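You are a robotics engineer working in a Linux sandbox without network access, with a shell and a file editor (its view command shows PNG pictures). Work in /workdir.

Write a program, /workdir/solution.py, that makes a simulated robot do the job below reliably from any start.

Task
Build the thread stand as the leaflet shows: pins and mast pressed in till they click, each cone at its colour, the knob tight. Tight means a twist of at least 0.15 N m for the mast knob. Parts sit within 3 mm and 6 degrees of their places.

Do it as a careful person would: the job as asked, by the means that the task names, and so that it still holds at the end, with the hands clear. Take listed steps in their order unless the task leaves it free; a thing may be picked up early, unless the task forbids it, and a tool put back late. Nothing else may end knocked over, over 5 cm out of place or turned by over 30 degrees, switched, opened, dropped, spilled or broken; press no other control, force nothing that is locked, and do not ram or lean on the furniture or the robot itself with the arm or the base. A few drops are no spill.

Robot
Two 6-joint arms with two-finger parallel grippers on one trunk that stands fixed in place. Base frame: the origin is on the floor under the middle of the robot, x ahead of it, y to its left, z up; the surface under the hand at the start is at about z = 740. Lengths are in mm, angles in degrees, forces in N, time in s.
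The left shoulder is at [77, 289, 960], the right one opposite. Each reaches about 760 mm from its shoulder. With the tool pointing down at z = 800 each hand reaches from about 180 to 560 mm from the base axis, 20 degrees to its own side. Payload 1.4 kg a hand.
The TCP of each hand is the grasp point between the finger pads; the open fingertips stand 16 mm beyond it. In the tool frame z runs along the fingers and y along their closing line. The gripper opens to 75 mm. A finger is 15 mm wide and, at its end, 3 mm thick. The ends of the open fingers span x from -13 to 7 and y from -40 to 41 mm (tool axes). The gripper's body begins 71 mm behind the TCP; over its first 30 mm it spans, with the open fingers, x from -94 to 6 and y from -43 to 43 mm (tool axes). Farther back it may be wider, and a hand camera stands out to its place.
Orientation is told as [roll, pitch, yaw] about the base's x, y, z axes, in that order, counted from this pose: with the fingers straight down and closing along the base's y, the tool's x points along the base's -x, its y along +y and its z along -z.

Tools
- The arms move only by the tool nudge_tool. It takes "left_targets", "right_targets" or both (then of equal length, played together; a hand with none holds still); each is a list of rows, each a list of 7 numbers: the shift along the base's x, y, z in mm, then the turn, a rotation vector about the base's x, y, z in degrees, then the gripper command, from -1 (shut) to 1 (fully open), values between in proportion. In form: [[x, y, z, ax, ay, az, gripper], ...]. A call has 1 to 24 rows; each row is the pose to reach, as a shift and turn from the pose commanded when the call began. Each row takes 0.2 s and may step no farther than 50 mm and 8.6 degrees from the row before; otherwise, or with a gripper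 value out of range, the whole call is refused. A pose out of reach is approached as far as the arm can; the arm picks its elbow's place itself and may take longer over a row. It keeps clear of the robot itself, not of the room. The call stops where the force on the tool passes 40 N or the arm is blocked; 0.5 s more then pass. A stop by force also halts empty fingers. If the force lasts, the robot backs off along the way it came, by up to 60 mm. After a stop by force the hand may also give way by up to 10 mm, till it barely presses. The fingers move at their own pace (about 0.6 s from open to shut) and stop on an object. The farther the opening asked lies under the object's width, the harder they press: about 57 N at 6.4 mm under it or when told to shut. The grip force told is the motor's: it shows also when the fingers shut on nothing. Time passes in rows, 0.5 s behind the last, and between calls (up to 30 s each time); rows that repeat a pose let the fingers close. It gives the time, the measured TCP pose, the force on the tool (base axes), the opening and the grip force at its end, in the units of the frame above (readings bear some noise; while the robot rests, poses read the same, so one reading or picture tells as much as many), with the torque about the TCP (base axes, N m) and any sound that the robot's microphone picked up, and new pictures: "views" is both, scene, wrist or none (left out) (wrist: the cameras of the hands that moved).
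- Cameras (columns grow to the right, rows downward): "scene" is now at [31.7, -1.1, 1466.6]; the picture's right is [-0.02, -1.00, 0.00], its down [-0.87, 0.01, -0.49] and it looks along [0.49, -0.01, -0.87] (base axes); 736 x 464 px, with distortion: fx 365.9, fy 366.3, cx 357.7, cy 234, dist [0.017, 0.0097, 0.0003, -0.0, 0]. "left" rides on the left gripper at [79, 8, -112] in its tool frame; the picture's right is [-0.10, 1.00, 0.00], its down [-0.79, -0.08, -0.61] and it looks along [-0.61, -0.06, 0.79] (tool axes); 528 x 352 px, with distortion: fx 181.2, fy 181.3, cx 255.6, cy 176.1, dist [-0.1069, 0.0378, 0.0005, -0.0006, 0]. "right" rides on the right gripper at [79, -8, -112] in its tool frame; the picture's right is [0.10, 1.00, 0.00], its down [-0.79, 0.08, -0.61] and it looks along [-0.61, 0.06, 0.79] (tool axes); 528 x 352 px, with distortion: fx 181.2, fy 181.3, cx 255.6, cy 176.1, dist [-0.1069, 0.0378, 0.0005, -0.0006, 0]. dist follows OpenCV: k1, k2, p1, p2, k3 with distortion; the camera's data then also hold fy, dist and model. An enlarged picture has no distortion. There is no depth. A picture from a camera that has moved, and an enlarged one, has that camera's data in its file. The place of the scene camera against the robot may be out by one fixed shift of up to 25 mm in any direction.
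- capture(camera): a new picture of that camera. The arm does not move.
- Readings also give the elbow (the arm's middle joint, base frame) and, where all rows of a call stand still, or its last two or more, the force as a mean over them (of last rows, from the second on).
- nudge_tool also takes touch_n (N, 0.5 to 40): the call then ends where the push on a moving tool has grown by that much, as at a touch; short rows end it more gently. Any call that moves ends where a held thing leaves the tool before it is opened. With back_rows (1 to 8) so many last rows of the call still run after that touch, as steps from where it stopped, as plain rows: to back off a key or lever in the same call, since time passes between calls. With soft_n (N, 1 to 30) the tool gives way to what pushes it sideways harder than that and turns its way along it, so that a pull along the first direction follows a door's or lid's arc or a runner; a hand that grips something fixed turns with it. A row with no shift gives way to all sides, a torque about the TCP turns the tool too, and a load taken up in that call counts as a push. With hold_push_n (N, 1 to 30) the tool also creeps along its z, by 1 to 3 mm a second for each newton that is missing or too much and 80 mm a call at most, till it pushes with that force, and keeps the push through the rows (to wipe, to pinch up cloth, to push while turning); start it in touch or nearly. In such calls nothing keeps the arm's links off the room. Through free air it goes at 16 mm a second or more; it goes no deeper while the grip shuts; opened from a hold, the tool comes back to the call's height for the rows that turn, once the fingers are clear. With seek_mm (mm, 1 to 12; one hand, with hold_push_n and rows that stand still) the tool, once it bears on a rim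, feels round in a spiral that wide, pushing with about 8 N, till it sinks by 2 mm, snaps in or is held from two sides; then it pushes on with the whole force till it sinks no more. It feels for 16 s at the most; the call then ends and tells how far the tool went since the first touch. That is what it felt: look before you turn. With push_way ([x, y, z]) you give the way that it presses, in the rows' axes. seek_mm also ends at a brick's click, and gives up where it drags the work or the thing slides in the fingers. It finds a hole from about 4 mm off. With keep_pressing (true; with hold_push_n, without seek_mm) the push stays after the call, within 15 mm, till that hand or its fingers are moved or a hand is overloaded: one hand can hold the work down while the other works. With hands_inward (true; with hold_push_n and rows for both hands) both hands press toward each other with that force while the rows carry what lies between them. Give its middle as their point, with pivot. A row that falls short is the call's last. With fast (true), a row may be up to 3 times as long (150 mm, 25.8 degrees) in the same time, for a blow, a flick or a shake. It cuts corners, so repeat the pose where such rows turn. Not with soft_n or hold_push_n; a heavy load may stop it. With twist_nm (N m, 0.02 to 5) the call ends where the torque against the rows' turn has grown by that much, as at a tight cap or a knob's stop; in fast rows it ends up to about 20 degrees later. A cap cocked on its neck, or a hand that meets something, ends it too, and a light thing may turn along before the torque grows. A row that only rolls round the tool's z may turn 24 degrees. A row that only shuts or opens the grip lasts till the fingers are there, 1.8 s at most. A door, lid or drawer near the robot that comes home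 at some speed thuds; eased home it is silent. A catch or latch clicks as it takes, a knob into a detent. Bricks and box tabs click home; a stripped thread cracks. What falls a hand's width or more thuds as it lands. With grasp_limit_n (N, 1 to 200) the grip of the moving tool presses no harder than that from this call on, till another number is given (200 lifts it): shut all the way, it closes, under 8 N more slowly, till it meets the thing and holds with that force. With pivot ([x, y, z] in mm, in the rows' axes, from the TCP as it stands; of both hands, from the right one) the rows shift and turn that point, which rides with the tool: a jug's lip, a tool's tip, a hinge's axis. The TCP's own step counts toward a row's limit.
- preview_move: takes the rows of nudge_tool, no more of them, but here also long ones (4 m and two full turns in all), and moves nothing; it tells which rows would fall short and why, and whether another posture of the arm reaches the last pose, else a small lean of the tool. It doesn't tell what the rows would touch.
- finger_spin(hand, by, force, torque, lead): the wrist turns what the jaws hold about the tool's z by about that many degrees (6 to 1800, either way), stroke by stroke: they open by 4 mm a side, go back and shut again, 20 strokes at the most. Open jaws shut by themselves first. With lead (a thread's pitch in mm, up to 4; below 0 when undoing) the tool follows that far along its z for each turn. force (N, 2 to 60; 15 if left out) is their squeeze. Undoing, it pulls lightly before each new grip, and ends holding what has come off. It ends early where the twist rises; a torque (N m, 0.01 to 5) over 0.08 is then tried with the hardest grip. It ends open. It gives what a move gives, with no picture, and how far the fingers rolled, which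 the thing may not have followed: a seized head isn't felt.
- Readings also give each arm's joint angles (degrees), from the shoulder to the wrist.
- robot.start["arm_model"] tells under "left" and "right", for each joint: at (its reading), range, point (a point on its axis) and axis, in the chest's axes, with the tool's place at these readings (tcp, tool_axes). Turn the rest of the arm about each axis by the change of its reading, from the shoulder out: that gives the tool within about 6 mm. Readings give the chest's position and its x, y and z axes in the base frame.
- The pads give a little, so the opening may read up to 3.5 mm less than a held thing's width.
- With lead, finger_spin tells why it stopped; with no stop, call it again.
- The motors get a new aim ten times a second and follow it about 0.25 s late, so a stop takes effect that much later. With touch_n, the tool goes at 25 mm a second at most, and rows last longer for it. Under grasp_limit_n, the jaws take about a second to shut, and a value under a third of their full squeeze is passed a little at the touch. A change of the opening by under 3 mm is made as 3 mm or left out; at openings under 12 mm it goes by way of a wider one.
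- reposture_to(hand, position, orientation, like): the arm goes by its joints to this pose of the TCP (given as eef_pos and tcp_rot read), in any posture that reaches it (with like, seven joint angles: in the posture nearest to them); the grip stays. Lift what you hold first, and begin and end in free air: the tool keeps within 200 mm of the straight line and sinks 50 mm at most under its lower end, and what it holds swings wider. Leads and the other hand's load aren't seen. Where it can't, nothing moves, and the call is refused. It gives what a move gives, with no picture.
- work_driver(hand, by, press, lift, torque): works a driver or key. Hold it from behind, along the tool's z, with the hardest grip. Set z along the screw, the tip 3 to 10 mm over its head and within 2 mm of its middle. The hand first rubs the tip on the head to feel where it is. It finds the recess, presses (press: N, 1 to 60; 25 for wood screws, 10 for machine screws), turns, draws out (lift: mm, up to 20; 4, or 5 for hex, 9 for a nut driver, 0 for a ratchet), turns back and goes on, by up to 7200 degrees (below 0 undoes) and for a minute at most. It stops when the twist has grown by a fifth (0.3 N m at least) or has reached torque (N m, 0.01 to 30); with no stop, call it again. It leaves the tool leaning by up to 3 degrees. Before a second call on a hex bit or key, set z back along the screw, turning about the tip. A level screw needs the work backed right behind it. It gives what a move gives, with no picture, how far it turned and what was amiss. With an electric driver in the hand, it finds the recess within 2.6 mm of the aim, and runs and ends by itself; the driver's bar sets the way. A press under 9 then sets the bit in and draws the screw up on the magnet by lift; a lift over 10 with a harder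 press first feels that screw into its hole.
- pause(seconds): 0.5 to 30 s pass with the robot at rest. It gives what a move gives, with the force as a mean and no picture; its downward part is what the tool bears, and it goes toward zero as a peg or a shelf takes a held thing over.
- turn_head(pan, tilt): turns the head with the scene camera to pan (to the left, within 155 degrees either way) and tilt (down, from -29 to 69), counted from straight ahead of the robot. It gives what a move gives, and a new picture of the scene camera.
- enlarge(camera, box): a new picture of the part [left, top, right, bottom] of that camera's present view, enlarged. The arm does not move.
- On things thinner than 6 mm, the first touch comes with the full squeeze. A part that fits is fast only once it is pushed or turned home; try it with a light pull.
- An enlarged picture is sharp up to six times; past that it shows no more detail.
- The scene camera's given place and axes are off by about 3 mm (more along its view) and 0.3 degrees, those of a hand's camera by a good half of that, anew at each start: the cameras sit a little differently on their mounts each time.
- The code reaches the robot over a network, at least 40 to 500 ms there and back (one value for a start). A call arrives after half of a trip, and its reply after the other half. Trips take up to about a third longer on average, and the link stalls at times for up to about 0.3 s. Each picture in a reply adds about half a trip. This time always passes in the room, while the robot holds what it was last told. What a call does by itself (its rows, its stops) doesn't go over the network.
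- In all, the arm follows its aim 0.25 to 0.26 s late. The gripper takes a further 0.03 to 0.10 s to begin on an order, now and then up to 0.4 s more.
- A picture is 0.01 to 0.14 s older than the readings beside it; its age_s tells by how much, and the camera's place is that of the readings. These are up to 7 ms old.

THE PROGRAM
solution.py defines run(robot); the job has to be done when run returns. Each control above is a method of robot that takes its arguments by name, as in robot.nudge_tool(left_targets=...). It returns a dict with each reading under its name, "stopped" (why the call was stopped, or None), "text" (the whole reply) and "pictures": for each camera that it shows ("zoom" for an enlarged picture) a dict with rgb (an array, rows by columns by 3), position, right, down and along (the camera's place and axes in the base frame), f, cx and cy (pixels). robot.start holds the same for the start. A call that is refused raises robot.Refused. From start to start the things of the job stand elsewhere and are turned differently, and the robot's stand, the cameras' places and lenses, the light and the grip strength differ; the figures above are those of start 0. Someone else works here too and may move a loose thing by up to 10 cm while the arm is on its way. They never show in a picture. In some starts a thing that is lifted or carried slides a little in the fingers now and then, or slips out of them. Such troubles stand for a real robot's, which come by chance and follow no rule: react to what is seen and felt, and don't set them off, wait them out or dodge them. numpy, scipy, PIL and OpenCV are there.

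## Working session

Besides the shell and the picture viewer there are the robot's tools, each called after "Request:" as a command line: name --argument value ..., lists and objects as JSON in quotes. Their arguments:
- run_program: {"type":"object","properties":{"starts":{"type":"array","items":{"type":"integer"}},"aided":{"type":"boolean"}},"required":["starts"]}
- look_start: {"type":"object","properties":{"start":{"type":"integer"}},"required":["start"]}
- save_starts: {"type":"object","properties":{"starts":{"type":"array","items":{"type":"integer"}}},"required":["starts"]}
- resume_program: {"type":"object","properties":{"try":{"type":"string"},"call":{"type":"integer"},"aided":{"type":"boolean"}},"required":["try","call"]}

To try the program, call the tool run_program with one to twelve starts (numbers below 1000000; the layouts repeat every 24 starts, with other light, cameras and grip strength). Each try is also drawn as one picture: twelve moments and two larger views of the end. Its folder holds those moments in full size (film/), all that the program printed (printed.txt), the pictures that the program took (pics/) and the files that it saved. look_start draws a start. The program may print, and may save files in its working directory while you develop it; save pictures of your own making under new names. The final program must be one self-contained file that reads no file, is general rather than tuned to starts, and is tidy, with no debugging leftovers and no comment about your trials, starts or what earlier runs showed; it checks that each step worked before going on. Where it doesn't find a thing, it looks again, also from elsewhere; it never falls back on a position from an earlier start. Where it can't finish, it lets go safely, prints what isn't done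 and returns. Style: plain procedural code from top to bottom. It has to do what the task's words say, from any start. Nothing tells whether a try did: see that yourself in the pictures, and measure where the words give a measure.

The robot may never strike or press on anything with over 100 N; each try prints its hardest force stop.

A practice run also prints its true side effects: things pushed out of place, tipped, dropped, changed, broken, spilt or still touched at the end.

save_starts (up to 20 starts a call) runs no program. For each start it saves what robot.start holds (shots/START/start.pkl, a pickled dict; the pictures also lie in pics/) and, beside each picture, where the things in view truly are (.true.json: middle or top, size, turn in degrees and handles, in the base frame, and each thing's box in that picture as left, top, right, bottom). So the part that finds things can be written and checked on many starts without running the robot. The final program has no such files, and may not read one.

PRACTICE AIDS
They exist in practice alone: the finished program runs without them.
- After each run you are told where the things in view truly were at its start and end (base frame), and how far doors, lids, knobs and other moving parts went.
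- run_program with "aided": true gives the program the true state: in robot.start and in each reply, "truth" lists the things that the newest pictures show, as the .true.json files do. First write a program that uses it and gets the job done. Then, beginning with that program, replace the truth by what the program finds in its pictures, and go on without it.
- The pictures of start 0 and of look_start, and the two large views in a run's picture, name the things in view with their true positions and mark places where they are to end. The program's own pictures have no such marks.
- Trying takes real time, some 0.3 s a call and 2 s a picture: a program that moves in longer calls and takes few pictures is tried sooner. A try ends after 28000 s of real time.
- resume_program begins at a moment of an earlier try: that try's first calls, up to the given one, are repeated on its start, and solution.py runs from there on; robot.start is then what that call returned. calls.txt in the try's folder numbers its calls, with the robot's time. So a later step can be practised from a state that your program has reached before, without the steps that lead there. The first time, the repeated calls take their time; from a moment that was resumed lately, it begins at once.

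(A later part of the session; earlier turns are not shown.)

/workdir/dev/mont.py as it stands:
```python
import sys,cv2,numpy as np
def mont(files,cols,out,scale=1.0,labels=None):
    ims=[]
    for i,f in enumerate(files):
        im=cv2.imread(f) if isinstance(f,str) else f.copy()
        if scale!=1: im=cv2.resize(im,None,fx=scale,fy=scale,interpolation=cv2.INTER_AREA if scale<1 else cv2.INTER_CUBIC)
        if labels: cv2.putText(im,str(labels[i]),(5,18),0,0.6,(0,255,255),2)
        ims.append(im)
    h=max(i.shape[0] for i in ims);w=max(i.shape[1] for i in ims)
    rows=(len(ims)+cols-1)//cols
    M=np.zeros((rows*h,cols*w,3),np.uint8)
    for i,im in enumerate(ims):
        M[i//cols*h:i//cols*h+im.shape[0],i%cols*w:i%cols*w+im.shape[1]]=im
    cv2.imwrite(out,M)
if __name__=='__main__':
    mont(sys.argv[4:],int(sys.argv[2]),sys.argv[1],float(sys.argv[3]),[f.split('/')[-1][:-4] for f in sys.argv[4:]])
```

Request:
run_program --starts '[157,158,159,154,165,166,147,150,169,162]'

```text
start 157: the program ran to its end; ended at 1478 s after 883 calls; force stops 0; side effects: none; picture: runs/034_start157/film.png
truly, at the start (base frame, mm): felt disc middle [330.0, 385.0, 761.0], turned -90.0 degrees; cone holder middle [375.0, -168.0, 766.0], turned -86.0 degrees; yellow overlock cone middle [425.0, 403.0, 793.0], turned 90.0 degrees; felt disc middle [330.0, 300.0, 761.0], turned -90.0 degrees; cone holder middle [298.0, -116.0, 766.0], turned -33.0 degrees; green overlock cone middle [541.0, 420.0, 793.0], turned -57.0 degrees; felt disc middle [245.0, 385.0, 761.0], turned -90.0 degrees; cone holder middle [334.0, -267.0, 766.0], turned 99.0 degrees; red overlock cone middle [415.0, 300.0, 793.0], turned -90.0 degrees; felt disc middle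 [245.0, 300.0, 761.0], turned -90.0 degrees; cone holder middle [387.0, -229.0, 766.0], turned 3.0 degrees; blue overlock cone middle [512.0, 278.0, 793.0], turned -163.0 degrees; thread guide bar middle [270.0, 70.0, 763.0], turned -90.0 degrees; spool pin middle [495.0, -152.0, 792.0], turned -90.0 degrees; spool pin middle [495.0, -197.0, 792.0], turned -90.0 degrees; spool pin middle [495.0, -242.0, 792.0], turned -90.0 degrees
truly, at the end (base frame, mm): felt disc middle [440.0, -63.0, 771.0], turned -164.0 degrees; cone holder middle [441.0, 8.0, 789.0], turned -40.0 degrees; yellow overlock cone middle [441.0, 182.0, 816.0], turned 30.0 degrees; felt disc middle [441.0, 9.0, 771.0], turned -135.0 degrees; cone holder middle [440.0, 182.0, 789.0], turned 23.0 degrees; green overlock cone middle [440.0, 113.0, 816.0], turned -117.0 degrees; felt disc middle [441.0, 112.0, 771.0], turned 180.0 degrees; cone holder middle [440.0, -62.0, 789.0], turned 108.0 degrees; red overlock cone middle [440.0, 8.0, 816.0], turned -136.0 degrees; felt disc middle [441.0, 182.0, 771.0], turned -74.0 degrees; blue overlock cone middle [439.0, -60.0, 816.0], turned 153.0 degrees; thread guide bar middle [441.0, 60.0, 921.0], turned -90.0 degrees; spool pin middle [440.0, 182.0, 798.0], turned -60.0 degrees; guide mast middle [440.0, 60.0, 846.0], turned -90.0 degrees; mast knob middle [440.0, 60.0, 935.0], turned 41.0 degrees; yellow t-shirt middle [467.0, -546.0, 766.0], its own corners (two of the hem, then the upper outer ends) [[485.0, -554.0, 741.0], [451.0, -495.0, 741.0], [429.0, -459.0, 745.0], [533.0, -619.0, 741.0]], the middle of its top edge [467.0, -431.0, 741.0], 24% lying open
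The thread stand is built.

start 158: the program ran to its end; ended at 1668 s after 866 calls; force stops 0; side effects: none; picture: runs/034_start158/film.png
truly, at the start (base frame, mm): felt disc middle [380.0, 435.0, 761.0], turned -90.0 degrees; cone holder middle [448.0, -301.0, 751.0], turned -2.0 degrees; yellow overlock cone middle [465.0, 435.0, 793.0], turned -90.0 degrees; felt disc middle [380.0, 350.0, 761.0], turned -90.0 degrees; cone holder middle [379.0, -262.0, 766.0], turned 107.0 degrees; green overlock cone middle [552.0, 418.0, 793.0], turned 3.0 degrees; felt disc middle [295.0, 435.0, 761.0], turned -90.0 degrees; cone holder middle [229.0, 180.0, 755.0], turned -134.0 degrees; red overlock cone middle [485.0, 312.0, 793.0], turned -76.0 degrees; felt disc middle [295.0, 350.0, 761.0], turned -90.0 degrees; cone holder middle [333.0, -143.0, 766.0], turned -121.0 degrees; blue overlock cone middle [626.0, 366.0, 782.0], turned 13.0 degrees; thread guide bar middle [320.0, 120.0, 763.0], turned -90.0 degrees; spool pin middle [545.0, -103.0, 792.0], turned -90.0 degrees; spool pin middle [545.0, -148.0, 792.0], turned -90.0 degrees; spool pin middle [545.0, -193.0, 792.0], turned -90.0 degrees
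truly, at the end (base frame, mm): felt disc middle [491.0, -13.0, 771.0], turned -180.0 degrees; cone holder middle [490.0, -12.0, 789.0], turned 98.0 degrees; yellow overlock cone middle [490.0, 232.0, 816.0], turned -150.0 degrees; felt disc middle [490.0, 58.0, 771.0], turned -151.0 degrees; cone holder middle [491.0, 58.0, 789.0], turned 168.0 degrees; green overlock cone middle [490.0, 162.0, 816.0], turned -28.0 degrees; felt disc middle [491.0, 161.0, 771.0], turned 165.0 degrees; cone holder middle [491.0, 162.0, 789.0], turned 88.0 degrees; red overlock cone middle [490.0, 58.0, 816.0], turned -121.0 degrees; felt disc middle [491.0, 231.0, 771.0], turned 166.0 degrees; cone holder middle [491.0, 232.0, 789.0], turned -29.0 degrees; blue overlock cone middle [490.0, -12.0, 816.0], turned -17.0 degrees; thread guide bar middle [490.0, 110.0, 921.0], turned -90.0 degrees; spool pin middle [490.0, 232.0, 798.0], turned -45.0 degrees; guide mast middle [490.0, 110.0, 846.0], turned -90.0 degrees; mast knob middle [490.0, 110.0, 935.0], turned -72.0 degrees
Trying again: the holder is not where it was.
The thread stand is built.

start 159: the program ran to its end; ended at 1778 s after 966 calls; force stops 0; side effects: none; picture: runs/034_start159/film.png
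truly, at the start (base frame, mm): felt disc middle [380.0, 235.0, 761.0], turned -90.0 degrees; cone holder middle [335.0, -484.0, 755.0], turned 130.0 degrees; yellow overlock cone middle [465.0, 235.0, 793.0], turned -90.0 degrees; felt disc middle [380.0, 150.0, 761.0], turned -90.0 degrees; cone holder middle [316.0, -324.0, 766.0], turned 106.0 degrees; green overlock cone middle [668.0, 235.0, 758.0], turned 89.0 degrees; felt disc middle [295.0, 235.0, 761.0], turned -90.0 degrees; cone holder middle [572.0, -505.0, 751.0], turned -1.0 degrees; red overlock cone middle [465.0, 150.0, 793.0], turned -90.0 degrees; felt disc middle [295.0, 150.0, 761.0], turned -90.0 degrees; cone holder middle [385.0, -460.0, 766.0], turned 47.0 degrees; blue overlock cone middle [551.0, 126.0, 793.0], turned 149.0 degrees; thread guide bar middle [320.0, -80.0, 763.0], turned -90.0 degrees; spool pin middle [545.0, -303.0, 792.0], turned -90.0 degrees; spool pin middle [545.0, -348.0, 792.0], turned -90.0 degrees; spool pin middle [545.0, -393.0, 792.0], turned -90.0 degrees
truly, at the end (base frame, mm): felt disc middle [491.0, -38.0, 771.0], turned -134.0 degrees; yellow overlock cone middle [491.0, 33.0, 816.0], turned -119.0 degrees; felt disc middle [491.0, -212.0, 771.0], turned -91.0 degrees; cone holder middle [490.0, -38.0, 789.0], turned 143.0 degrees; green overlock cone middle [490.0, -38.0, 816.0], turned 22.0 degrees; felt disc middle [491.0, 32.0, 771.0], turned -76.0 degrees; red overlock cone middle [489.0, -143.0, 816.0], turned -121.0 degrees; felt disc middle [490.0, -143.0, 771.0], turned -104.0 degrees; cone holder middle [490.0, 32.0, 789.0], turned 92.0 degrees; blue overlock cone middle [490.0, -212.0, 816.0], turned 132.0 degrees; thread guide bar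 middle [490.0, -90.0, 921.0], turned -90.0 degrees; spool pin middle [490.0, -38.0, 798.0], turned -60.0 degrees; guide mast middle [490.0, -90.0, 846.0], turned -90.0 degrees; mast knob middle [490.0, -90.0, 935.0], turned -172.0 degrees; yellow t-shirt middle [517.0, -696.0, 766.0], its own corners (two of the hem, then the upper outer ends) [[535.0, -704.0, 741.0], [501.0, -646.0, 741.0], [479.0, -609.0, 745.0], [583.0, -769.0, 741.0]], the middle of its top edge [516.0, -581.0, 741.0], 24% lying open
Trying again: the right hand was stopped on its way: stopped in row 7 (right hand): the held thing left the tool; the commanded pose is now the measured one.
The thread stand is built.

start 154: the program ran to its end; ended at 1375 s after 959 calls; force stops 0; side effects: none; picture: runs/034_start154/film.png
truly, at the start (base frame, mm): felt disc middle [380.0, 435.0, 761.0], turned -90.0 degrees; cone holder middle [599.0, -279.0, 755.0], turned -76.0 degrees; yellow overlock cone middle [465.0, 435.0, 793.0], turned -90.0 degrees; felt disc middle [380.0, 350.0, 761.0], turned -90.0 degrees; cone holder middle [338.0, -114.0, 766.0], turned -132.0 degrees; green overlock cone middle [533.0, 451.0, 793.0], turned 5.0 degrees; felt disc middle [295.0, 435.0, 761.0], turned -90.0 degrees; cone holder middle [354.0, 215.0, 766.0], turned 90.0 degrees; red overlock cone middle [465.0, 350.0, 793.0], turned -90.0 degrees; felt disc middle [295.0, 350.0, 761.0], turned -90.0 degrees; cone holder middle [415.0, -166.0, 766.0], turned 1.0 degrees; blue overlock cone middle [535.0, 313.0, 793.0], turned 106.0 degrees; thread guide bar middle [320.0, 120.0, 763.0], turned -90.0 degrees; spool pin middle [545.0, -102.0, 792.0], turned -90.0 degrees; spool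 pin middle [545.0, -147.0, 792.0], turned -90.0 degrees; spool pin middle [545.0, -192.0, 792.0], turned -90.0 degrees
truly, at the end (base frame, mm): felt disc middle [491.0, -12.0, 771.0], turned -150.0 degrees; yellow overlock cone middle [490.0, 233.0, 816.0], turned -150.0 degrees; felt disc middle [491.0, 58.0, 771.0], turned -150.0 degrees; cone holder middle [491.0, 162.0, 789.0], turned -105.0 degrees; green overlock cone middle [491.0, 164.0, 816.0], turned -25.0 degrees; felt disc middle [491.0, 162.0, 771.0], turned 165.0 degrees; cone holder middle [490.0, 232.0, 789.0], turned 75.0 degrees; red overlock cone middle [490.0, 58.0, 816.0], turned -150.0 degrees; felt disc middle [490.0, 232.0, 771.0], turned 150.0 degrees; cone holder middle [490.0, -12.0, 789.0], turned -15.0 degrees; blue overlock cone middle [489.0, -12.0, 816.0], turned 62.0 degrees; thread guide bar middle [490.0, 110.0, 921.0], turned -90.0 degrees; guide mast middle [490.0, 110.0, 846.0], turned -90.0 degrees; mast knob middle [490.0, 110.0, 935.0], turned 80.0 degrees; yellow t-shirt middle [517.0, -496.0, 766.0], its own corners (two of the hem, then the upper outer ends) [[535.0, -504.0, 741.0], [501.0, -445.0, 741.0], [479.0, -409.0, 745.0], [583.0, -569.0, 741.0]], the middle of its top edge [517.0, -381.0, 741.0], 24% lying open
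The thread stand is built.

start 165: the program ran to its end; ended at 1552 s after 941 calls; force stops 0; side effects: none; picture: runs/034_start165/film.png
truly, at the start (base frame, mm): felt disc middle [430.0, 235.0, 761.0], turned -90.0 degrees; cone holder middle [542.0, -516.0, 751.0], turned 2.0 degrees; yellow overlock cone middle [512.0, 256.0, 793.0], turned -149.0 degrees; felt disc middle [430.0, 150.0, 761.0], turned -90.0 degrees; cone holder middle [424.0, -206.0, 766.0], turned -96.0 degrees; green overlock cone middle [675.0, 239.0, 782.0], turned 118.0 degrees; felt disc middle [345.0, 235.0, 761.0], turned -90.0 degrees; cone holder middle [275.0, -413.0, 755.0], turned 43.0 degrees; red overlock cone middle [540.0, 163.0, 793.0], turned 59.0 degrees; felt disc middle [345.0, 150.0, 761.0], turned -90.0 degrees; cone holder middle [424.0, -301.0, 766.0], turned -35.0 degrees; blue overlock cone middle [619.0, 63.0, 793.0], turned -18.0 degrees; thread guide bar middle [370.0, -80.0, 763.0], turned -90.0 degrees; spool pin middle [595.0, -303.0, 792.0], turned -90.0 degrees; spool pin middle [595.0, -348.0, 792.0], turned -90.0 degrees; spool pin middle [595.0, -393.0, 792.0], turned -90.0 degrees
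truly, at the end (base frame, mm): felt disc middle [539.0, 33.0, 771.0], turned -105.0 degrees; yellow overlock cone middle [539.0, 32.0, 816.0], turned 166.0 degrees; felt disc middle [539.0, -143.0, 771.0], turned -167.0 degrees; cone holder middle [539.0, 32.0, 789.0], turned -83.0 degrees; green overlock cone middle [540.0, -37.0, 816.0], turned 89.0 degrees; felt disc middle [539.0, -38.0, 771.0], turned -135.0 degrees; cone holder middle [540.0, -142.0, 789.0], turned 44.0 degrees; red overlock cone middle [540.0, -141.0, 816.0], turned 15.0 degrees; felt disc middle [539.0, -212.0, 771.0], turned -105.0 degrees; blue overlock cone middle [540.0, -212.0, 816.0], turned -42.0 degrees; thread guide bar middle [539.0, -90.0, 921.0], turned -90.0 degrees; spool pin middle [540.0, -38.0, 799.0], turned -59.0 degrees; guide mast middle [539.0, -90.0, 846.0], turned -91.0 degrees; mast knob middle [539.0, -90.0, 935.0], turned 51.0 degrees
Trying again: the hand met something on its way down to the holder.
Trying again: the right hand was stopped on its way: stopped in row 8 (right hand): the held thing left the tool; the commanded pose is now the measured one.
Trying again: the right hand was stopped on its way: stopped in row 9 (right hand): the held thing left the tool; the commanded pose is now the measured one.
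The thread stand is built.

start 166: the program ran to its end; ended at 1357 s after 904 calls; force stops 0; side effects: none; picture: runs/034_start166/film.png
truly, at the start (base frame, mm): felt disc middle [380.0, 335.0, 761.0], turned -90.0 degrees; cone holder middle [389.0, -384.0, 751.0], turned -19.0 degrees; yellow overlock cone middle [522.0, 345.0, 793.0], turned 52.0 degrees; felt disc middle [380.0, 250.0, 761.0], turned -90.0 degrees; cone holder middle [419.0, -259.0, 766.0], turned 157.0 degrees; green overlock cone middle [630.0, 362.0, 782.0], turned -87.0 degrees; felt disc middle [295.0, 335.0, 761.0], turned -90.0 degrees; cone holder middle [395.0, -112.0, 766.0], turned -17.0 degrees; red overlock cone middle [478.0, 257.0, 793.0], turned 135.0 degrees; felt disc middle [295.0, 250.0, 761.0], turned -90.0 degrees; cone holder middle [265.0, -108.0, 766.0], turned 113.0 degrees; blue overlock cone middle [629.0, 264.0, 782.0], turned 9.0 degrees; thread guide bar middle [320.0, 20.0, 763.0], turned -90.0 degrees; spool pin middle [545.0, -203.0, 792.0], turned -90.0 degrees; spool pin middle [545.0, -248.0, 792.0], turned -90.0 degrees; spool pin middle [545.0, -293.0, 792.0], turned -90.0 degrees
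truly, at the end (base frame, mm): felt disc middle [491.0, -41.0, 771.0], turned -151.0 degrees; yellow overlock cone middle [491.0, 133.0, 816.0], turned 7.0 degrees; felt disc middle [490.0, 62.0, 771.0], turned -119.0 degrees; green overlock cone middle [489.0, 63.0, 816.0], turned -102.0 degrees; felt disc middle [491.0, 132.0, 771.0], turned 151.0 degrees; cone holder middle [490.0, 133.0, 789.0], turned 27.0 degrees; red overlock cone middle [490.0, -40.0, 816.0], turned 90.0 degrees; felt disc middle [489.0, -112.0, 771.0], turned -135.0 degrees; cone holder middle [490.0, -41.0, 789.0], turned 69.0 degrees; blue overlock cone middle [490.0, -111.0, 816.0], turned -66.0 degrees; thread guide bar middle [490.0, 10.0, 921.0], turned -90.0 degrees; spool pin middle [490.0, -112.0, 798.0], turned -91.0 degrees; guide mast middle [490.0, 10.0, 846.0], turned -90.0 degrees; mast knob middle [490.0, 10.0, 935.0], turned 8.0 degrees; yellow t-shirt middle [517.0, -596.0, 766.0], its own corners (two of the hem, then the upper outer ends) [[535.0, -604.0, 741.0], [501.0, -546.0, 741.0], [479.0, -509.0, 745.0], [583.0, -669.0, 741.0]], the middle of its top edge [516.0, -481.0, 741.0], 24% lying open
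Trying again: the holder lies badly in the fingers.
The thread stand is built.

start 147: the program ran to its end; ended at 1085 s after 782 calls; force stops 1, the hardest at 51 N; side effects: none; picture: runs/034_start147/film.png
truly, at the start (base frame, mm): felt disc middle [380.0, 185.0, 761.0], turned -90.0 degrees; cone holder middle [393.0, -115.0, 766.0], turned -88.0 degrees; yellow overlock cone middle [499.0, 223.0, 793.0], turned 18.0 degrees; felt disc middle [380.0, 100.0, 761.0], turned -90.0 degrees; cone holder middle [408.0, -415.0, 766.0], turned 42.0 degrees; green overlock cone middle [649.0, 192.0, 782.0], turned 159.0 degrees; felt disc middle [295.0, 185.0, 761.0], turned -90.0 degrees; cone holder middle [248.0, -485.0, 766.0], turned -117.0 degrees; red overlock cone middle [472.0, 72.0, 793.0], turned 94.0 degrees; felt disc middle [295.0, 100.0, 761.0], turned -90.0 degrees; cone holder middle [282.0, -185.0, 766.0], turned -65.0 degrees; blue overlock cone middle [542.0, 125.0, 793.0], turned -104.0 degrees; thread guide bar middle [320.0, -130.0, 763.0], turned -90.0 degrees; spool pin middle [545.0, -353.0, 792.0], turned -90.0 degrees; spool pin middle [545.0, -398.0, 792.0], turned -90.0 degrees; spool pin middle [545.0, -443.0, 792.0], turned -90.0 degrees
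truly, at the end (base frame, mm): felt disc middle [482.0, -92.0, 774.0], turned -123.0 degrees; cone holder middle [483.0, -91.0, 792.0], turned -87.0 degrees; yellow overlock cone middle [491.0, -20.0, 818.0], turned -17.0 degrees; felt disc middle [468.0, -265.0, 777.0], turned -81.0 degrees; cone holder middle [489.0, -21.0, 790.0], turned 77.0 degrees; green overlock cone middle [484.0, -92.0, 819.0], turned 79.0 degrees; felt disc middle [488.0, -21.0, 773.0], turned -80.0 degrees; cone holder middle [474.0, -194.0, 794.0], turned 13.0 degrees; red overlock cone middle [474.0, -192.0, 821.0], turned 103.0 degrees; felt disc middle [473.0, -194.0, 776.0], turned -109.0 degrees; cone holder middle [469.0, -264.0, 795.0], turned -66.0 degrees; blue overlock cone middle [471.0, -265.0, 822.0], turned -155.0 degrees; thread guide bar middle [484.0, -141.0, 925.0], turned -96.0 degrees; spool pin middle [489.0, -21.0, 800.0], turned -54.0 degrees; guide mast middle [480.0, -142.0, 850.0], turned -95.0 degrees
Trying again: the mast does not go into its place.
Stopped: the right hand was stopped on its way: stopped in row 8 (right hand): the force on the tool passed its limit at 51 N (the readings are from after the stop); the commanded pose is now the measured one. Not done: guide bar, knob, last check.

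start 150: the program ran to its end; ended at 1113 s after 786 calls; force stops 0; side effects: none; picture: runs/034_start150/film.png
truly, at the start (base frame, mm): felt disc middle [380.0, 185.0, 761.0], turned -90.0 degrees; cone holder middle [404.0, -169.0, 766.0], turned 131.0 degrees; yellow overlock cone middle [465.0, 185.0, 793.0], turned -90.0 degrees; felt disc middle [380.0, 100.0, 761.0], turned -90.0 degrees; cone holder middle [299.0, -299.0, 766.0], turned 35.0 degrees; green overlock cone middle [570.0, 208.0, 793.0], turned -90.0 degrees; felt disc middle [295.0, 185.0, 761.0], turned -90.0 degrees; cone holder middle [403.0, -410.0, 766.0], turned -136.0 degrees; red overlock cone middle [465.0, 100.0, 793.0], turned -90.0 degrees; felt disc middle [295.0, 100.0, 761.0], turned -90.0 degrees; cone holder middle [220.0, -149.0, 751.0], turned -99.0 degrees; blue overlock cone middle [550.0, 100.0, 793.0], turned -90.0 degrees; thread guide bar middle [320.0, -130.0, 763.0], turned -90.0 degrees; spool pin middle [545.0, -353.0, 792.0], turned -90.0 degrees; spool pin middle [545.0, -398.0, 792.0], turned -90.0 degrees; spool pin middle [545.0, -443.0, 792.0], turned -90.0 degrees
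truly, at the end (base frame, mm): felt disc middle [491.0, -18.0, 771.0], turned -120.0 degrees; cone holder middle [491.0, -88.0, 789.0], turned 146.0 degrees; yellow overlock cone middle [490.0, -17.0, 816.0], turned -117.0 degrees; felt disc middle [489.0, -262.0, 771.0], turned -75.0 degrees; cone holder middle [490.0, -192.0, 789.0], turned -11.0 degrees; green overlock cone middle [491.0, -87.0, 816.0], turned -120.0 degrees; felt disc middle [490.0, -87.0, 771.0], turned -120.0 degrees; cone holder middle [490.0, -18.0, 789.0], turned -91.0 degrees; red overlock cone middle [490.0, -191.0, 816.0], turned -75.0 degrees; felt disc middle [490.0, -191.0, 771.0], turned -104.0 degrees; cone holder middle [490.0, -262.0, 789.0], turned -172.0 degrees; blue overlock cone middle [490.0, -261.0, 816.0], turned -120.0 degrees; thread guide bar middle [528.0, 39.0, 760.0], turned 105.0 degrees; spool pin middle [490.0, -18.0, 798.0], turned -44.0 degrees; guide mast middle [490.0, -140.0, 846.0], turned -90.0 degrees; mast knob middle [344.0, -406.0, 761.0], turned -100.0 degrees
Trying again: the right hand was stopped on its way: stopped in row 5 (right hand): the held thing left the tool; the commanded pose is now the measured one.
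Stopped: a bar is not to be found. Not done: guide bar, knob, last check.

start 169: the program ran to its end; ended at 1328 s after 863 calls; force stops 1, the hardest at 40 N; side effects: none; picture: runs/034_start169/film.png
truly, at the start (base frame, mm): felt disc middle [380.0, 235.0, 761.0], turned -90.0 degrees; cone holder middle [288.0, -245.0, 766.0], turned 75.0 degrees; yellow overlock cone middle [487.0, 266.0, 793.0], turned 87.0 degrees; felt disc middle [380.0, 150.0, 761.0], turned -90.0 degrees; cone holder middle [364.0, -226.0, 766.0], turned 79.0 degrees; green overlock cone middle [683.0, 235.0, 758.0], turned -101.0 degrees; felt disc middle [295.0, 235.0, 761.0], turned -90.0 degrees; cone holder middle [402.0, -452.0, 766.0], turned -120.0 degrees; red overlock cone middle [480.0, 186.0, 793.0], turned -76.0 degrees; felt disc middle [295.0, 150.0, 761.0], turned -90.0 degrees; cone holder middle [531.0, -511.0, 751.0], turned 33.0 degrees; blue overlock cone middle [550.0, 150.0, 793.0], turned -90.0 degrees; thread guide bar middle [320.0, -80.0, 763.0], turned -90.0 degrees; spool pin middle [545.0, -303.0, 792.0], turned -90.0 degrees; spool pin middle [545.0, -348.0, 792.0], turned -90.0 degrees; spool pin middle [545.0, -393.0, 792.0], turned -90.0 degrees
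truly, at the end (base frame, mm): felt disc middle [491.0, -38.0, 771.0], turned -134.0 degrees; cone holder middle [490.0, -142.0, 789.0], turned 39.0 degrees; yellow overlock cone middle [490.0, 33.0, 816.0], turned 67.0 degrees; felt disc middle [490.0, -212.0, 771.0], turned -105.0 degrees; cone holder middle [490.0, 32.0, 789.0], turned 119.0 degrees; green overlock cone middle [489.0, -37.0, 816.0], turned -52.0 degrees; felt disc middle [491.0, 32.0, 771.0], turned -75.0 degrees; cone holder middle [490.0, -38.0, 789.0], turned -92.0 degrees; red overlock cone middle [489.0, -141.0, 816.0], turned -121.0 degrees; felt disc middle [490.0, -142.0, 771.0], turned -104.0 degrees; blue overlock cone middle [490.0, -213.0, 816.0], turned -120.0 degrees; thread guide bar middle [490.0, -90.0, 921.0], turned -90.0 degrees; spool pin middle [490.0, 32.0, 798.0], turned -30.0 degrees; guide mast middle [490.0, -90.0, 846.0], turned -90.0 degrees; mast knob middle [632.0, -61.0, 753.0], turned -72.0 degrees; yellow t-shirt middle [517.0, -696.0, 766.0], its own corners (two of the hem, then the upper outer ends) [[535.0, -704.0, 741.0], [501.0, -646.0, 741.0], [479.0, -609.0, 745.0], [583.0, -769.0, 741.0]], the middle of its top edge [516.0, -581.0, 741.0], 24% lying open
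Trying again: the holder lies badly in the fingers.
Trying again: the left hand was stopped on its way: stopped in row 10 (left hand): the held thing left the tool; the commanded pose is now the measured one.
Trying again: the knob is not between the fingers.
Stopped: a knob is out of reach. Not done: knob, last check.

start 162: the program ran to its end; ended at 1520 s after 918 calls; force stops 0; side effects: none; picture: runs/034_start162/film.png
truly, at the start (base frame, mm): felt disc middle [380.0, 285.0, 761.0], turned -90.0 degrees; cone holder middle [438.0, -412.0, 766.0], turned -70.0 degrees; yellow overlock cone middle [499.0, 295.0, 793.0], turned 176.0 degrees; felt disc middle [380.0, 200.0, 761.0], turned -90.0 degrees; cone holder middle [387.0, -107.0, 766.0], turned -146.0 degrees; green overlock cone middle [624.0, 274.0, 782.0], turned 156.0 degrees; felt disc middle [295.0, 285.0, 761.0], turned -90.0 degrees; cone holder middle [453.0, -258.0, 766.0], turned 41.0 degrees; red overlock cone middle [491.0, 214.0, 793.0], turned -132.0 degrees; felt disc middle [295.0, 200.0, 761.0], turned -90.0 degrees; cone holder middle [221.0, -239.0, 751.0], turned -68.0 degrees; blue overlock cone middle [571.0, 85.0, 793.0], turned -82.0 degrees; thread guide bar middle [320.0, -30.0, 763.0], turned -90.0 degrees; spool pin middle [545.0, -253.0, 792.0], turned -90.0 degrees; spool pin middle [545.0, -298.0, 792.0], turned -90.0 degrees; spool pin middle [545.0, -343.0, 792.0], turned -90.0 degrees
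truly, at the end (base frame, mm): felt disc middle [491.0, 13.0, 771.0], turned -134.0 degrees; yellow overlock cone middle [490.0, 83.0, 816.0], turned 131.0 degrees; felt disc middle [490.0, -92.0, 771.0], turned -105.0 degrees; cone holder middle [491.0, 82.0, 789.0], turned -117.0 degrees; green overlock cone middle [490.0, 13.0, 816.0], turned 97.0 degrees; felt disc middle [491.0, 82.0, 771.0], turned -15.0 degrees; cone holder middle [490.0, 12.0, 789.0], turned 93.0 degrees; red overlock cone middle [491.0, -91.0, 816.0], turned -177.0 degrees; felt disc middle [490.0, -161.0, 771.0], turned -120.0 degrees; cone holder middle [490.0, -162.0, 789.0], turned 96.0 degrees; blue overlock cone middle [490.0, -161.0, 816.0], turned -127.0 degrees; thread guide bar middle [490.0, -40.0, 921.0], turned -90.0 degrees; spool pin middle [490.0, -162.0, 798.0], turned -75.0 degrees; guide mast middle [490.0, -40.0, 846.0], turned -90.0 degrees; mast knob middle [490.0, -40.0, 935.0], turned 153.0 degrees; yellow t-shirt middle [517.0, -646.0, 766.0], its own corners (two of the hem, then the upper outer ends) [[535.0, -654.0, 741.0], [501.0, -596.0, 741.0], [479.0, -559.0, 745.0], [583.0, -719.0, 741.0]], the middle of its top edge [516.0, -531.0, 741.0], 24% lying open
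The thread stand is built.
```

```bash
cd /workdir/runs; for s in 147 150 169; do echo == $s; cat 034_start$s/printed.txt | cut -c1-200; ls 034_start$s/pics | wc -l; done; head -5 034_start147/calls.txt; tail -5 034_start147/calls.txt | cut -c1-300; ls 034_start147/pics | tail -8
```

```text
== 147
Trying again: the mast does not go into its place.
Stopped: the right hand was stopped on its way: stopped in row 8 (right hand): the force on the tool passed its limit at 51 N (the readings are from after the stop); the commanded pose is now the meas
596
== 150
Trying again: the right hand was stopped on its way: stopped in row 5 (right hand): the held thing left the tool; the commanded pose is now the measured one.
Stopped: a bar is not to be found. Not done: guide bar, knob, last check.
652
== 169
Trying again: the holder lies badly in the fingers.
Trying again: the left hand was stopped on its way: stopped in row 10 (left hand): the held thing left the tool; the commanded pose is now the measured one.
Trying again: the knob is not between the fingers.
Stopped: a knob is out of reach. Not done: knob, last check.
640
1 1.2 s nudge_tool
2 4.0 s nudge_tool
3 5.3 s nudge_tool
4 6.6 s turn_head
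5 6.7 s enlarge
778 1078.7 s nudge_tool
779 1078.8 s enlarge
780 1079.2 s enlarge
781 1081.7 s nudge_tool
782 1085.3 s nudge_tool
827_zoom.json
827_zoom.png
828_zoom.json
828_zoom.png
832_zoom.json
832_zoom.png
833_zoom.json
833_zoom.png
```

View /workdir/runs/034_start147/film.png

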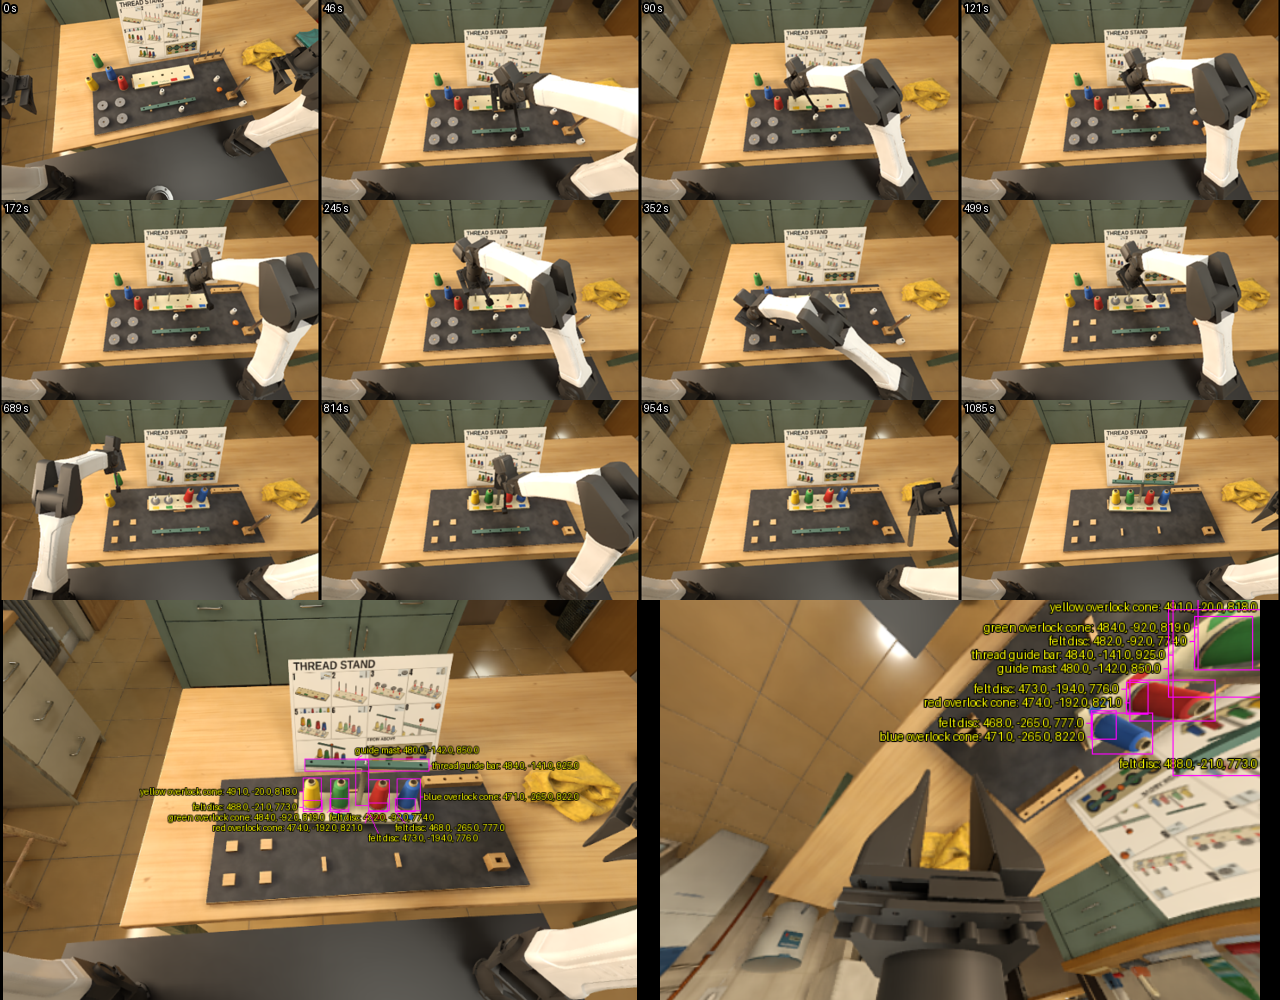

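```bash
cd /workdir/runs/034_start147; ls | head; ls pics/*.png | tail -75 | tr '\n' ' ' | sed 's/pics\///g'; echo; tail -70 calls.txt | tr '\n' ';'; cat pics/833_zoom.json | head -c 600
```

```text
calls.txt
film
film.png
pics
printed.txt
solution.py
609_zoom.png 617_zoom.png 625_zoom.png 626_zoom.png 627_zoom.png 629_zoom.png 633_zoom.png 640_zoom.png 641_zoom.png 642_zoom.png 645_zoom.png 649_zoom.png 656_zoom.png 657_zoom.png 658_zoom.png 660_zoom.png 665_zoom.png 672_zoom.png 673_zoom.png 674_zoom.png 676_zoom.png 680_zoom.png 687_zoom.png 688_zoom.png 689_zoom.png 692_zoom.png 697_zoom.png 705_zoom.png 706_zoom.png 707_zoom.png 709_zoom.png 714_zoom.png 721_zoom.png 722_zoom.png 723_zoom.png 725_zoom.png 726_zoom.png 727_zoom.png 729_zoom.png 730_zoom.png 731_zoom.png 733_zoom.png 741_zoom.png 746_zoom.png 747_zoom.png 749_zoom.png 750_zoom.png 763_zoom.png 764_zoom.png 765_zoom.png 767_zoom.png 777_zoom.png 787_zoom.png 788_zoom.png 789_zoom.png 790_zoom.png 791_zoom.png 792_zoom.png 793_zoom.png 794_zoom.png 795_zoom.png 798_zoom.png 799_zoom.png 807_zoom.png 808_zoom.png 809_zoom.png 811_zoom.png 818_zoom.png 819_zoom.png 821_zoom.png 822_zoom.png 827_zoom.png 828_zoom.png 832_zoom.png 833_zoom.png 
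713 1000.4 s enlarge;714 1000.6 s enlarge;715 1002.5 s nudge_tool;716 1002.6 s enlarge;717 1003.9 s nudge_tool;718 1005.1 s nudge_tool;719 1006.4 s nudge_tool;720 1007.6 s nudge_tool;721 1008.8 s nudge_tool;722 1010.0 s nudge_tool;723 1011.5 s nudge_tool;724 1012.5 s nudge_tool;725 1012.6 s enlarge;726 1014.0 s nudge_tool;727 1015.2 s nudge_tool;728 1016.4 s nudge_tool;729 1017.6 s nudge_tool;730 1018.9 s nudge_tool;731 1020.1 s nudge_tool;732 1022.1 s nudge_tool;733 1027.5 s nudge_tool;734 1028.8 s nudge_tool;735 1028.9 s enlarge;736 1029.1 s enlarge;737 1029.4 s enlarge;738 1029.7 s enlarge;739 1029.8 s enlarge;740 1030.0 s enlarge;741 1030.2 s enlarge;742 1030.6 s enlarge;743 1030.8 s enlarge;744 1037.1 s nudge_tool;745 1038.7 s nudge_tool;746 1038.8 s enlarge;747 1039.0 s enlarge;748 1040.4 s nudge_tool;749 1041.6 s nudge_tool;750 1043.5 s nudge_tool;751 1045.1 s nudge_tool;752 1045.9 s nudge_tool;753 1047.2 s nudge_tool;754 1050.6 s nudge_tool;755 1050.7 s enlarge;756 1050.9 s enlarge;757 1051.1 s enlarge;758 1053.0 s nudge_tool;759 1053.1 s enlarge;760 1054.5 s nudge_tool;761 1055.7 s nudge_tool;762 1056.9 s nudge_tool;763 1058.3 s nudge_tool;764 1059.5 s nudge_tool;765 1059.6 s enlarge;766 1059.9 s enlarge;767 1061.4 s nudge_tool;768 1061.5 s enlarge;769 1061.9 s enlarge;770 1063.3 s nudge_tool;771 1064.6 s nudge_tool;772 1070.0 s nudge_tool;773 1071.0 s nudge_tool;774 1071.1 s enlarge;775 1071.3 s enlarge;776 1075.8 s nudge_tool;777 1077.3 s nudge_tool;778 1078.7 s nudge_tool;779 1078.8 s enlarge;780 1079.2 s enlarge;781 1081.7 s nudge_tool;782 1085.3 s nudge_tool;{"position": [413.7, -286.8, 1016.9], "right": [-0.1904, 0.9773, -0.0924], "down": [0.7924, 0.2086, 0.5733], "along": [0.5796, 0.036, -0.8142], "f": 397.2, "cx": 183.4, "cy": 383.6, "age_s": 0.104}
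```

```bash
cd /workdir/dev; P=../runs/034_start147/pics; python3 mont.py /tmp/m.png 5 0.55 $(for n in 787 788 793 794 795 798 799 807 808 809 811 818 819 821 822 827 828 832 833; do echo $P/${n}_zoom.png; done); python3 mont.py /tmp/m2.png 5 0.55 $(for n in 609 617 625 626 627 629 633 640 641 642 656 657 658 672 673 674 688 689 706 707 722 723 726 727 729; do echo $P/${n}_zoom.png; done)
```

```text
(no output)
```

View /tmp/m.png

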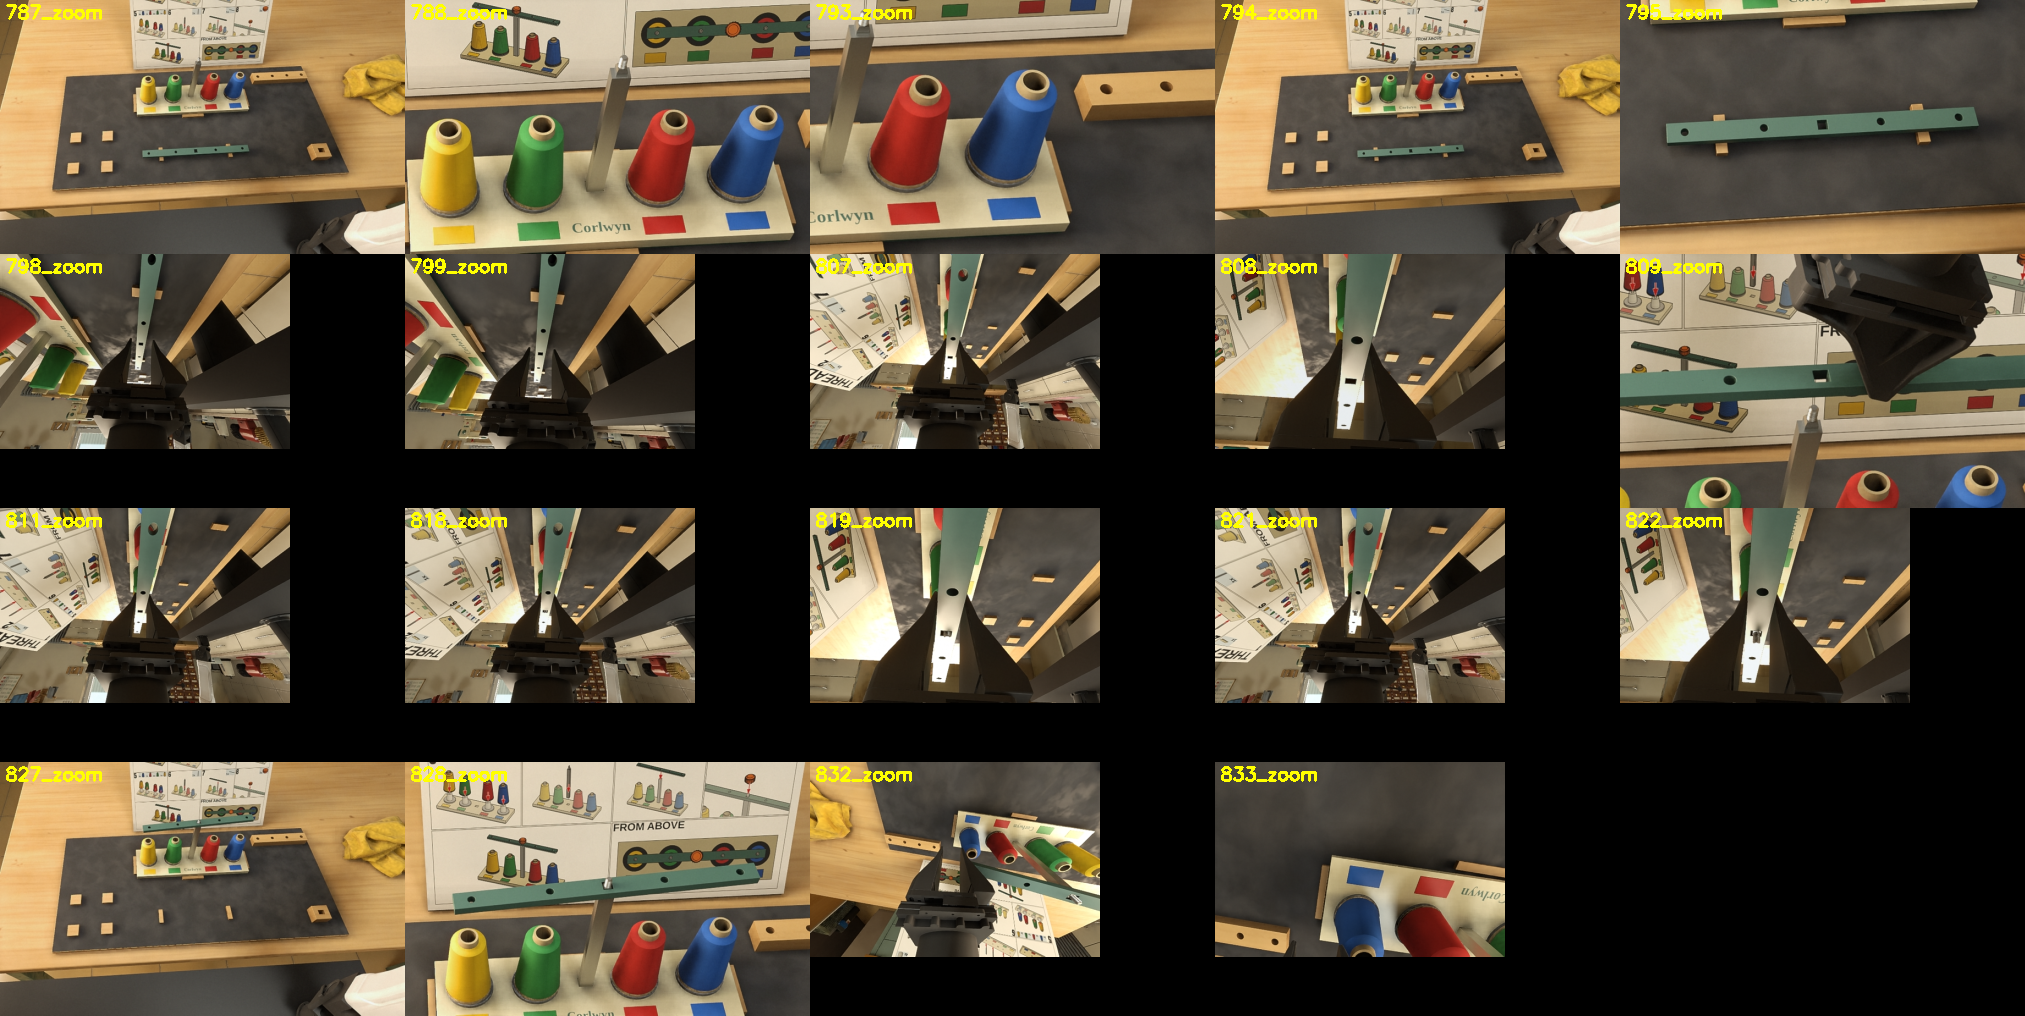

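View /tmp/m2.png

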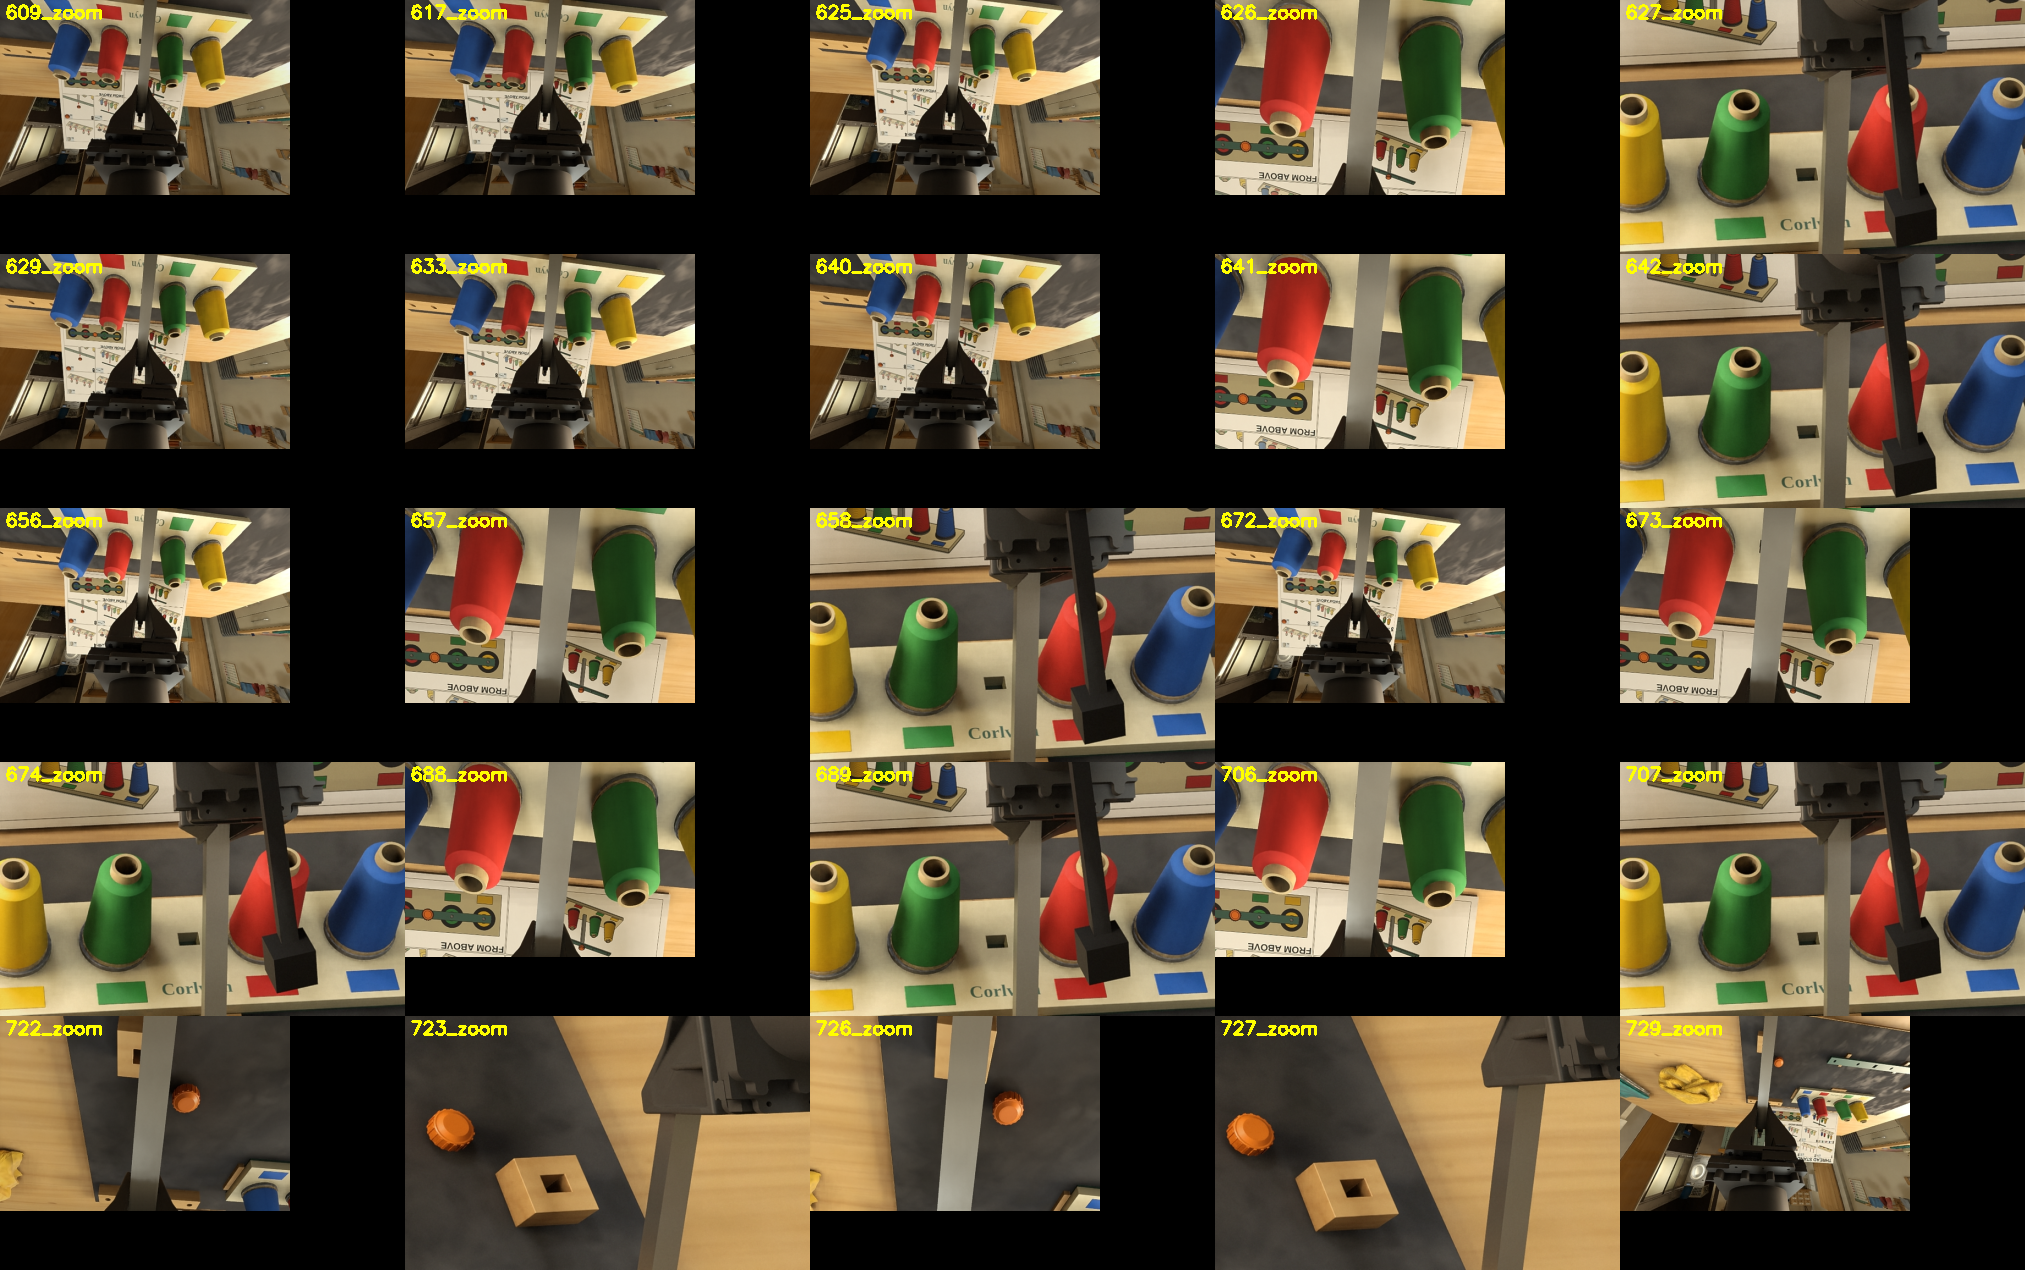

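```bash
cd /workdir/dev; P=../runs/034_start147/pics; ls $P/*.png | sed 's/.*\///; s/_zoom.png//' | awk '$1>560 && $1<612' | tr '\n' ' '; python3 mont.py /tmp/m.png 5 0.55 $(ls $P/*.png | awk -F/ '{n=$NF+0} n>=572 && n<=609') ; python3 mont.py /tmp/m2.png 5 0.55 $(for n in 729 730 731 733 741 746 747 749 750 763 764 765 767 777 787; do echo $P/${n}_zoom.png; done)
```

```text
568 569 570 571 572 573 574 575 576 578 579 588 589 590 592 593 594 596 602 605 606 607 609 
```

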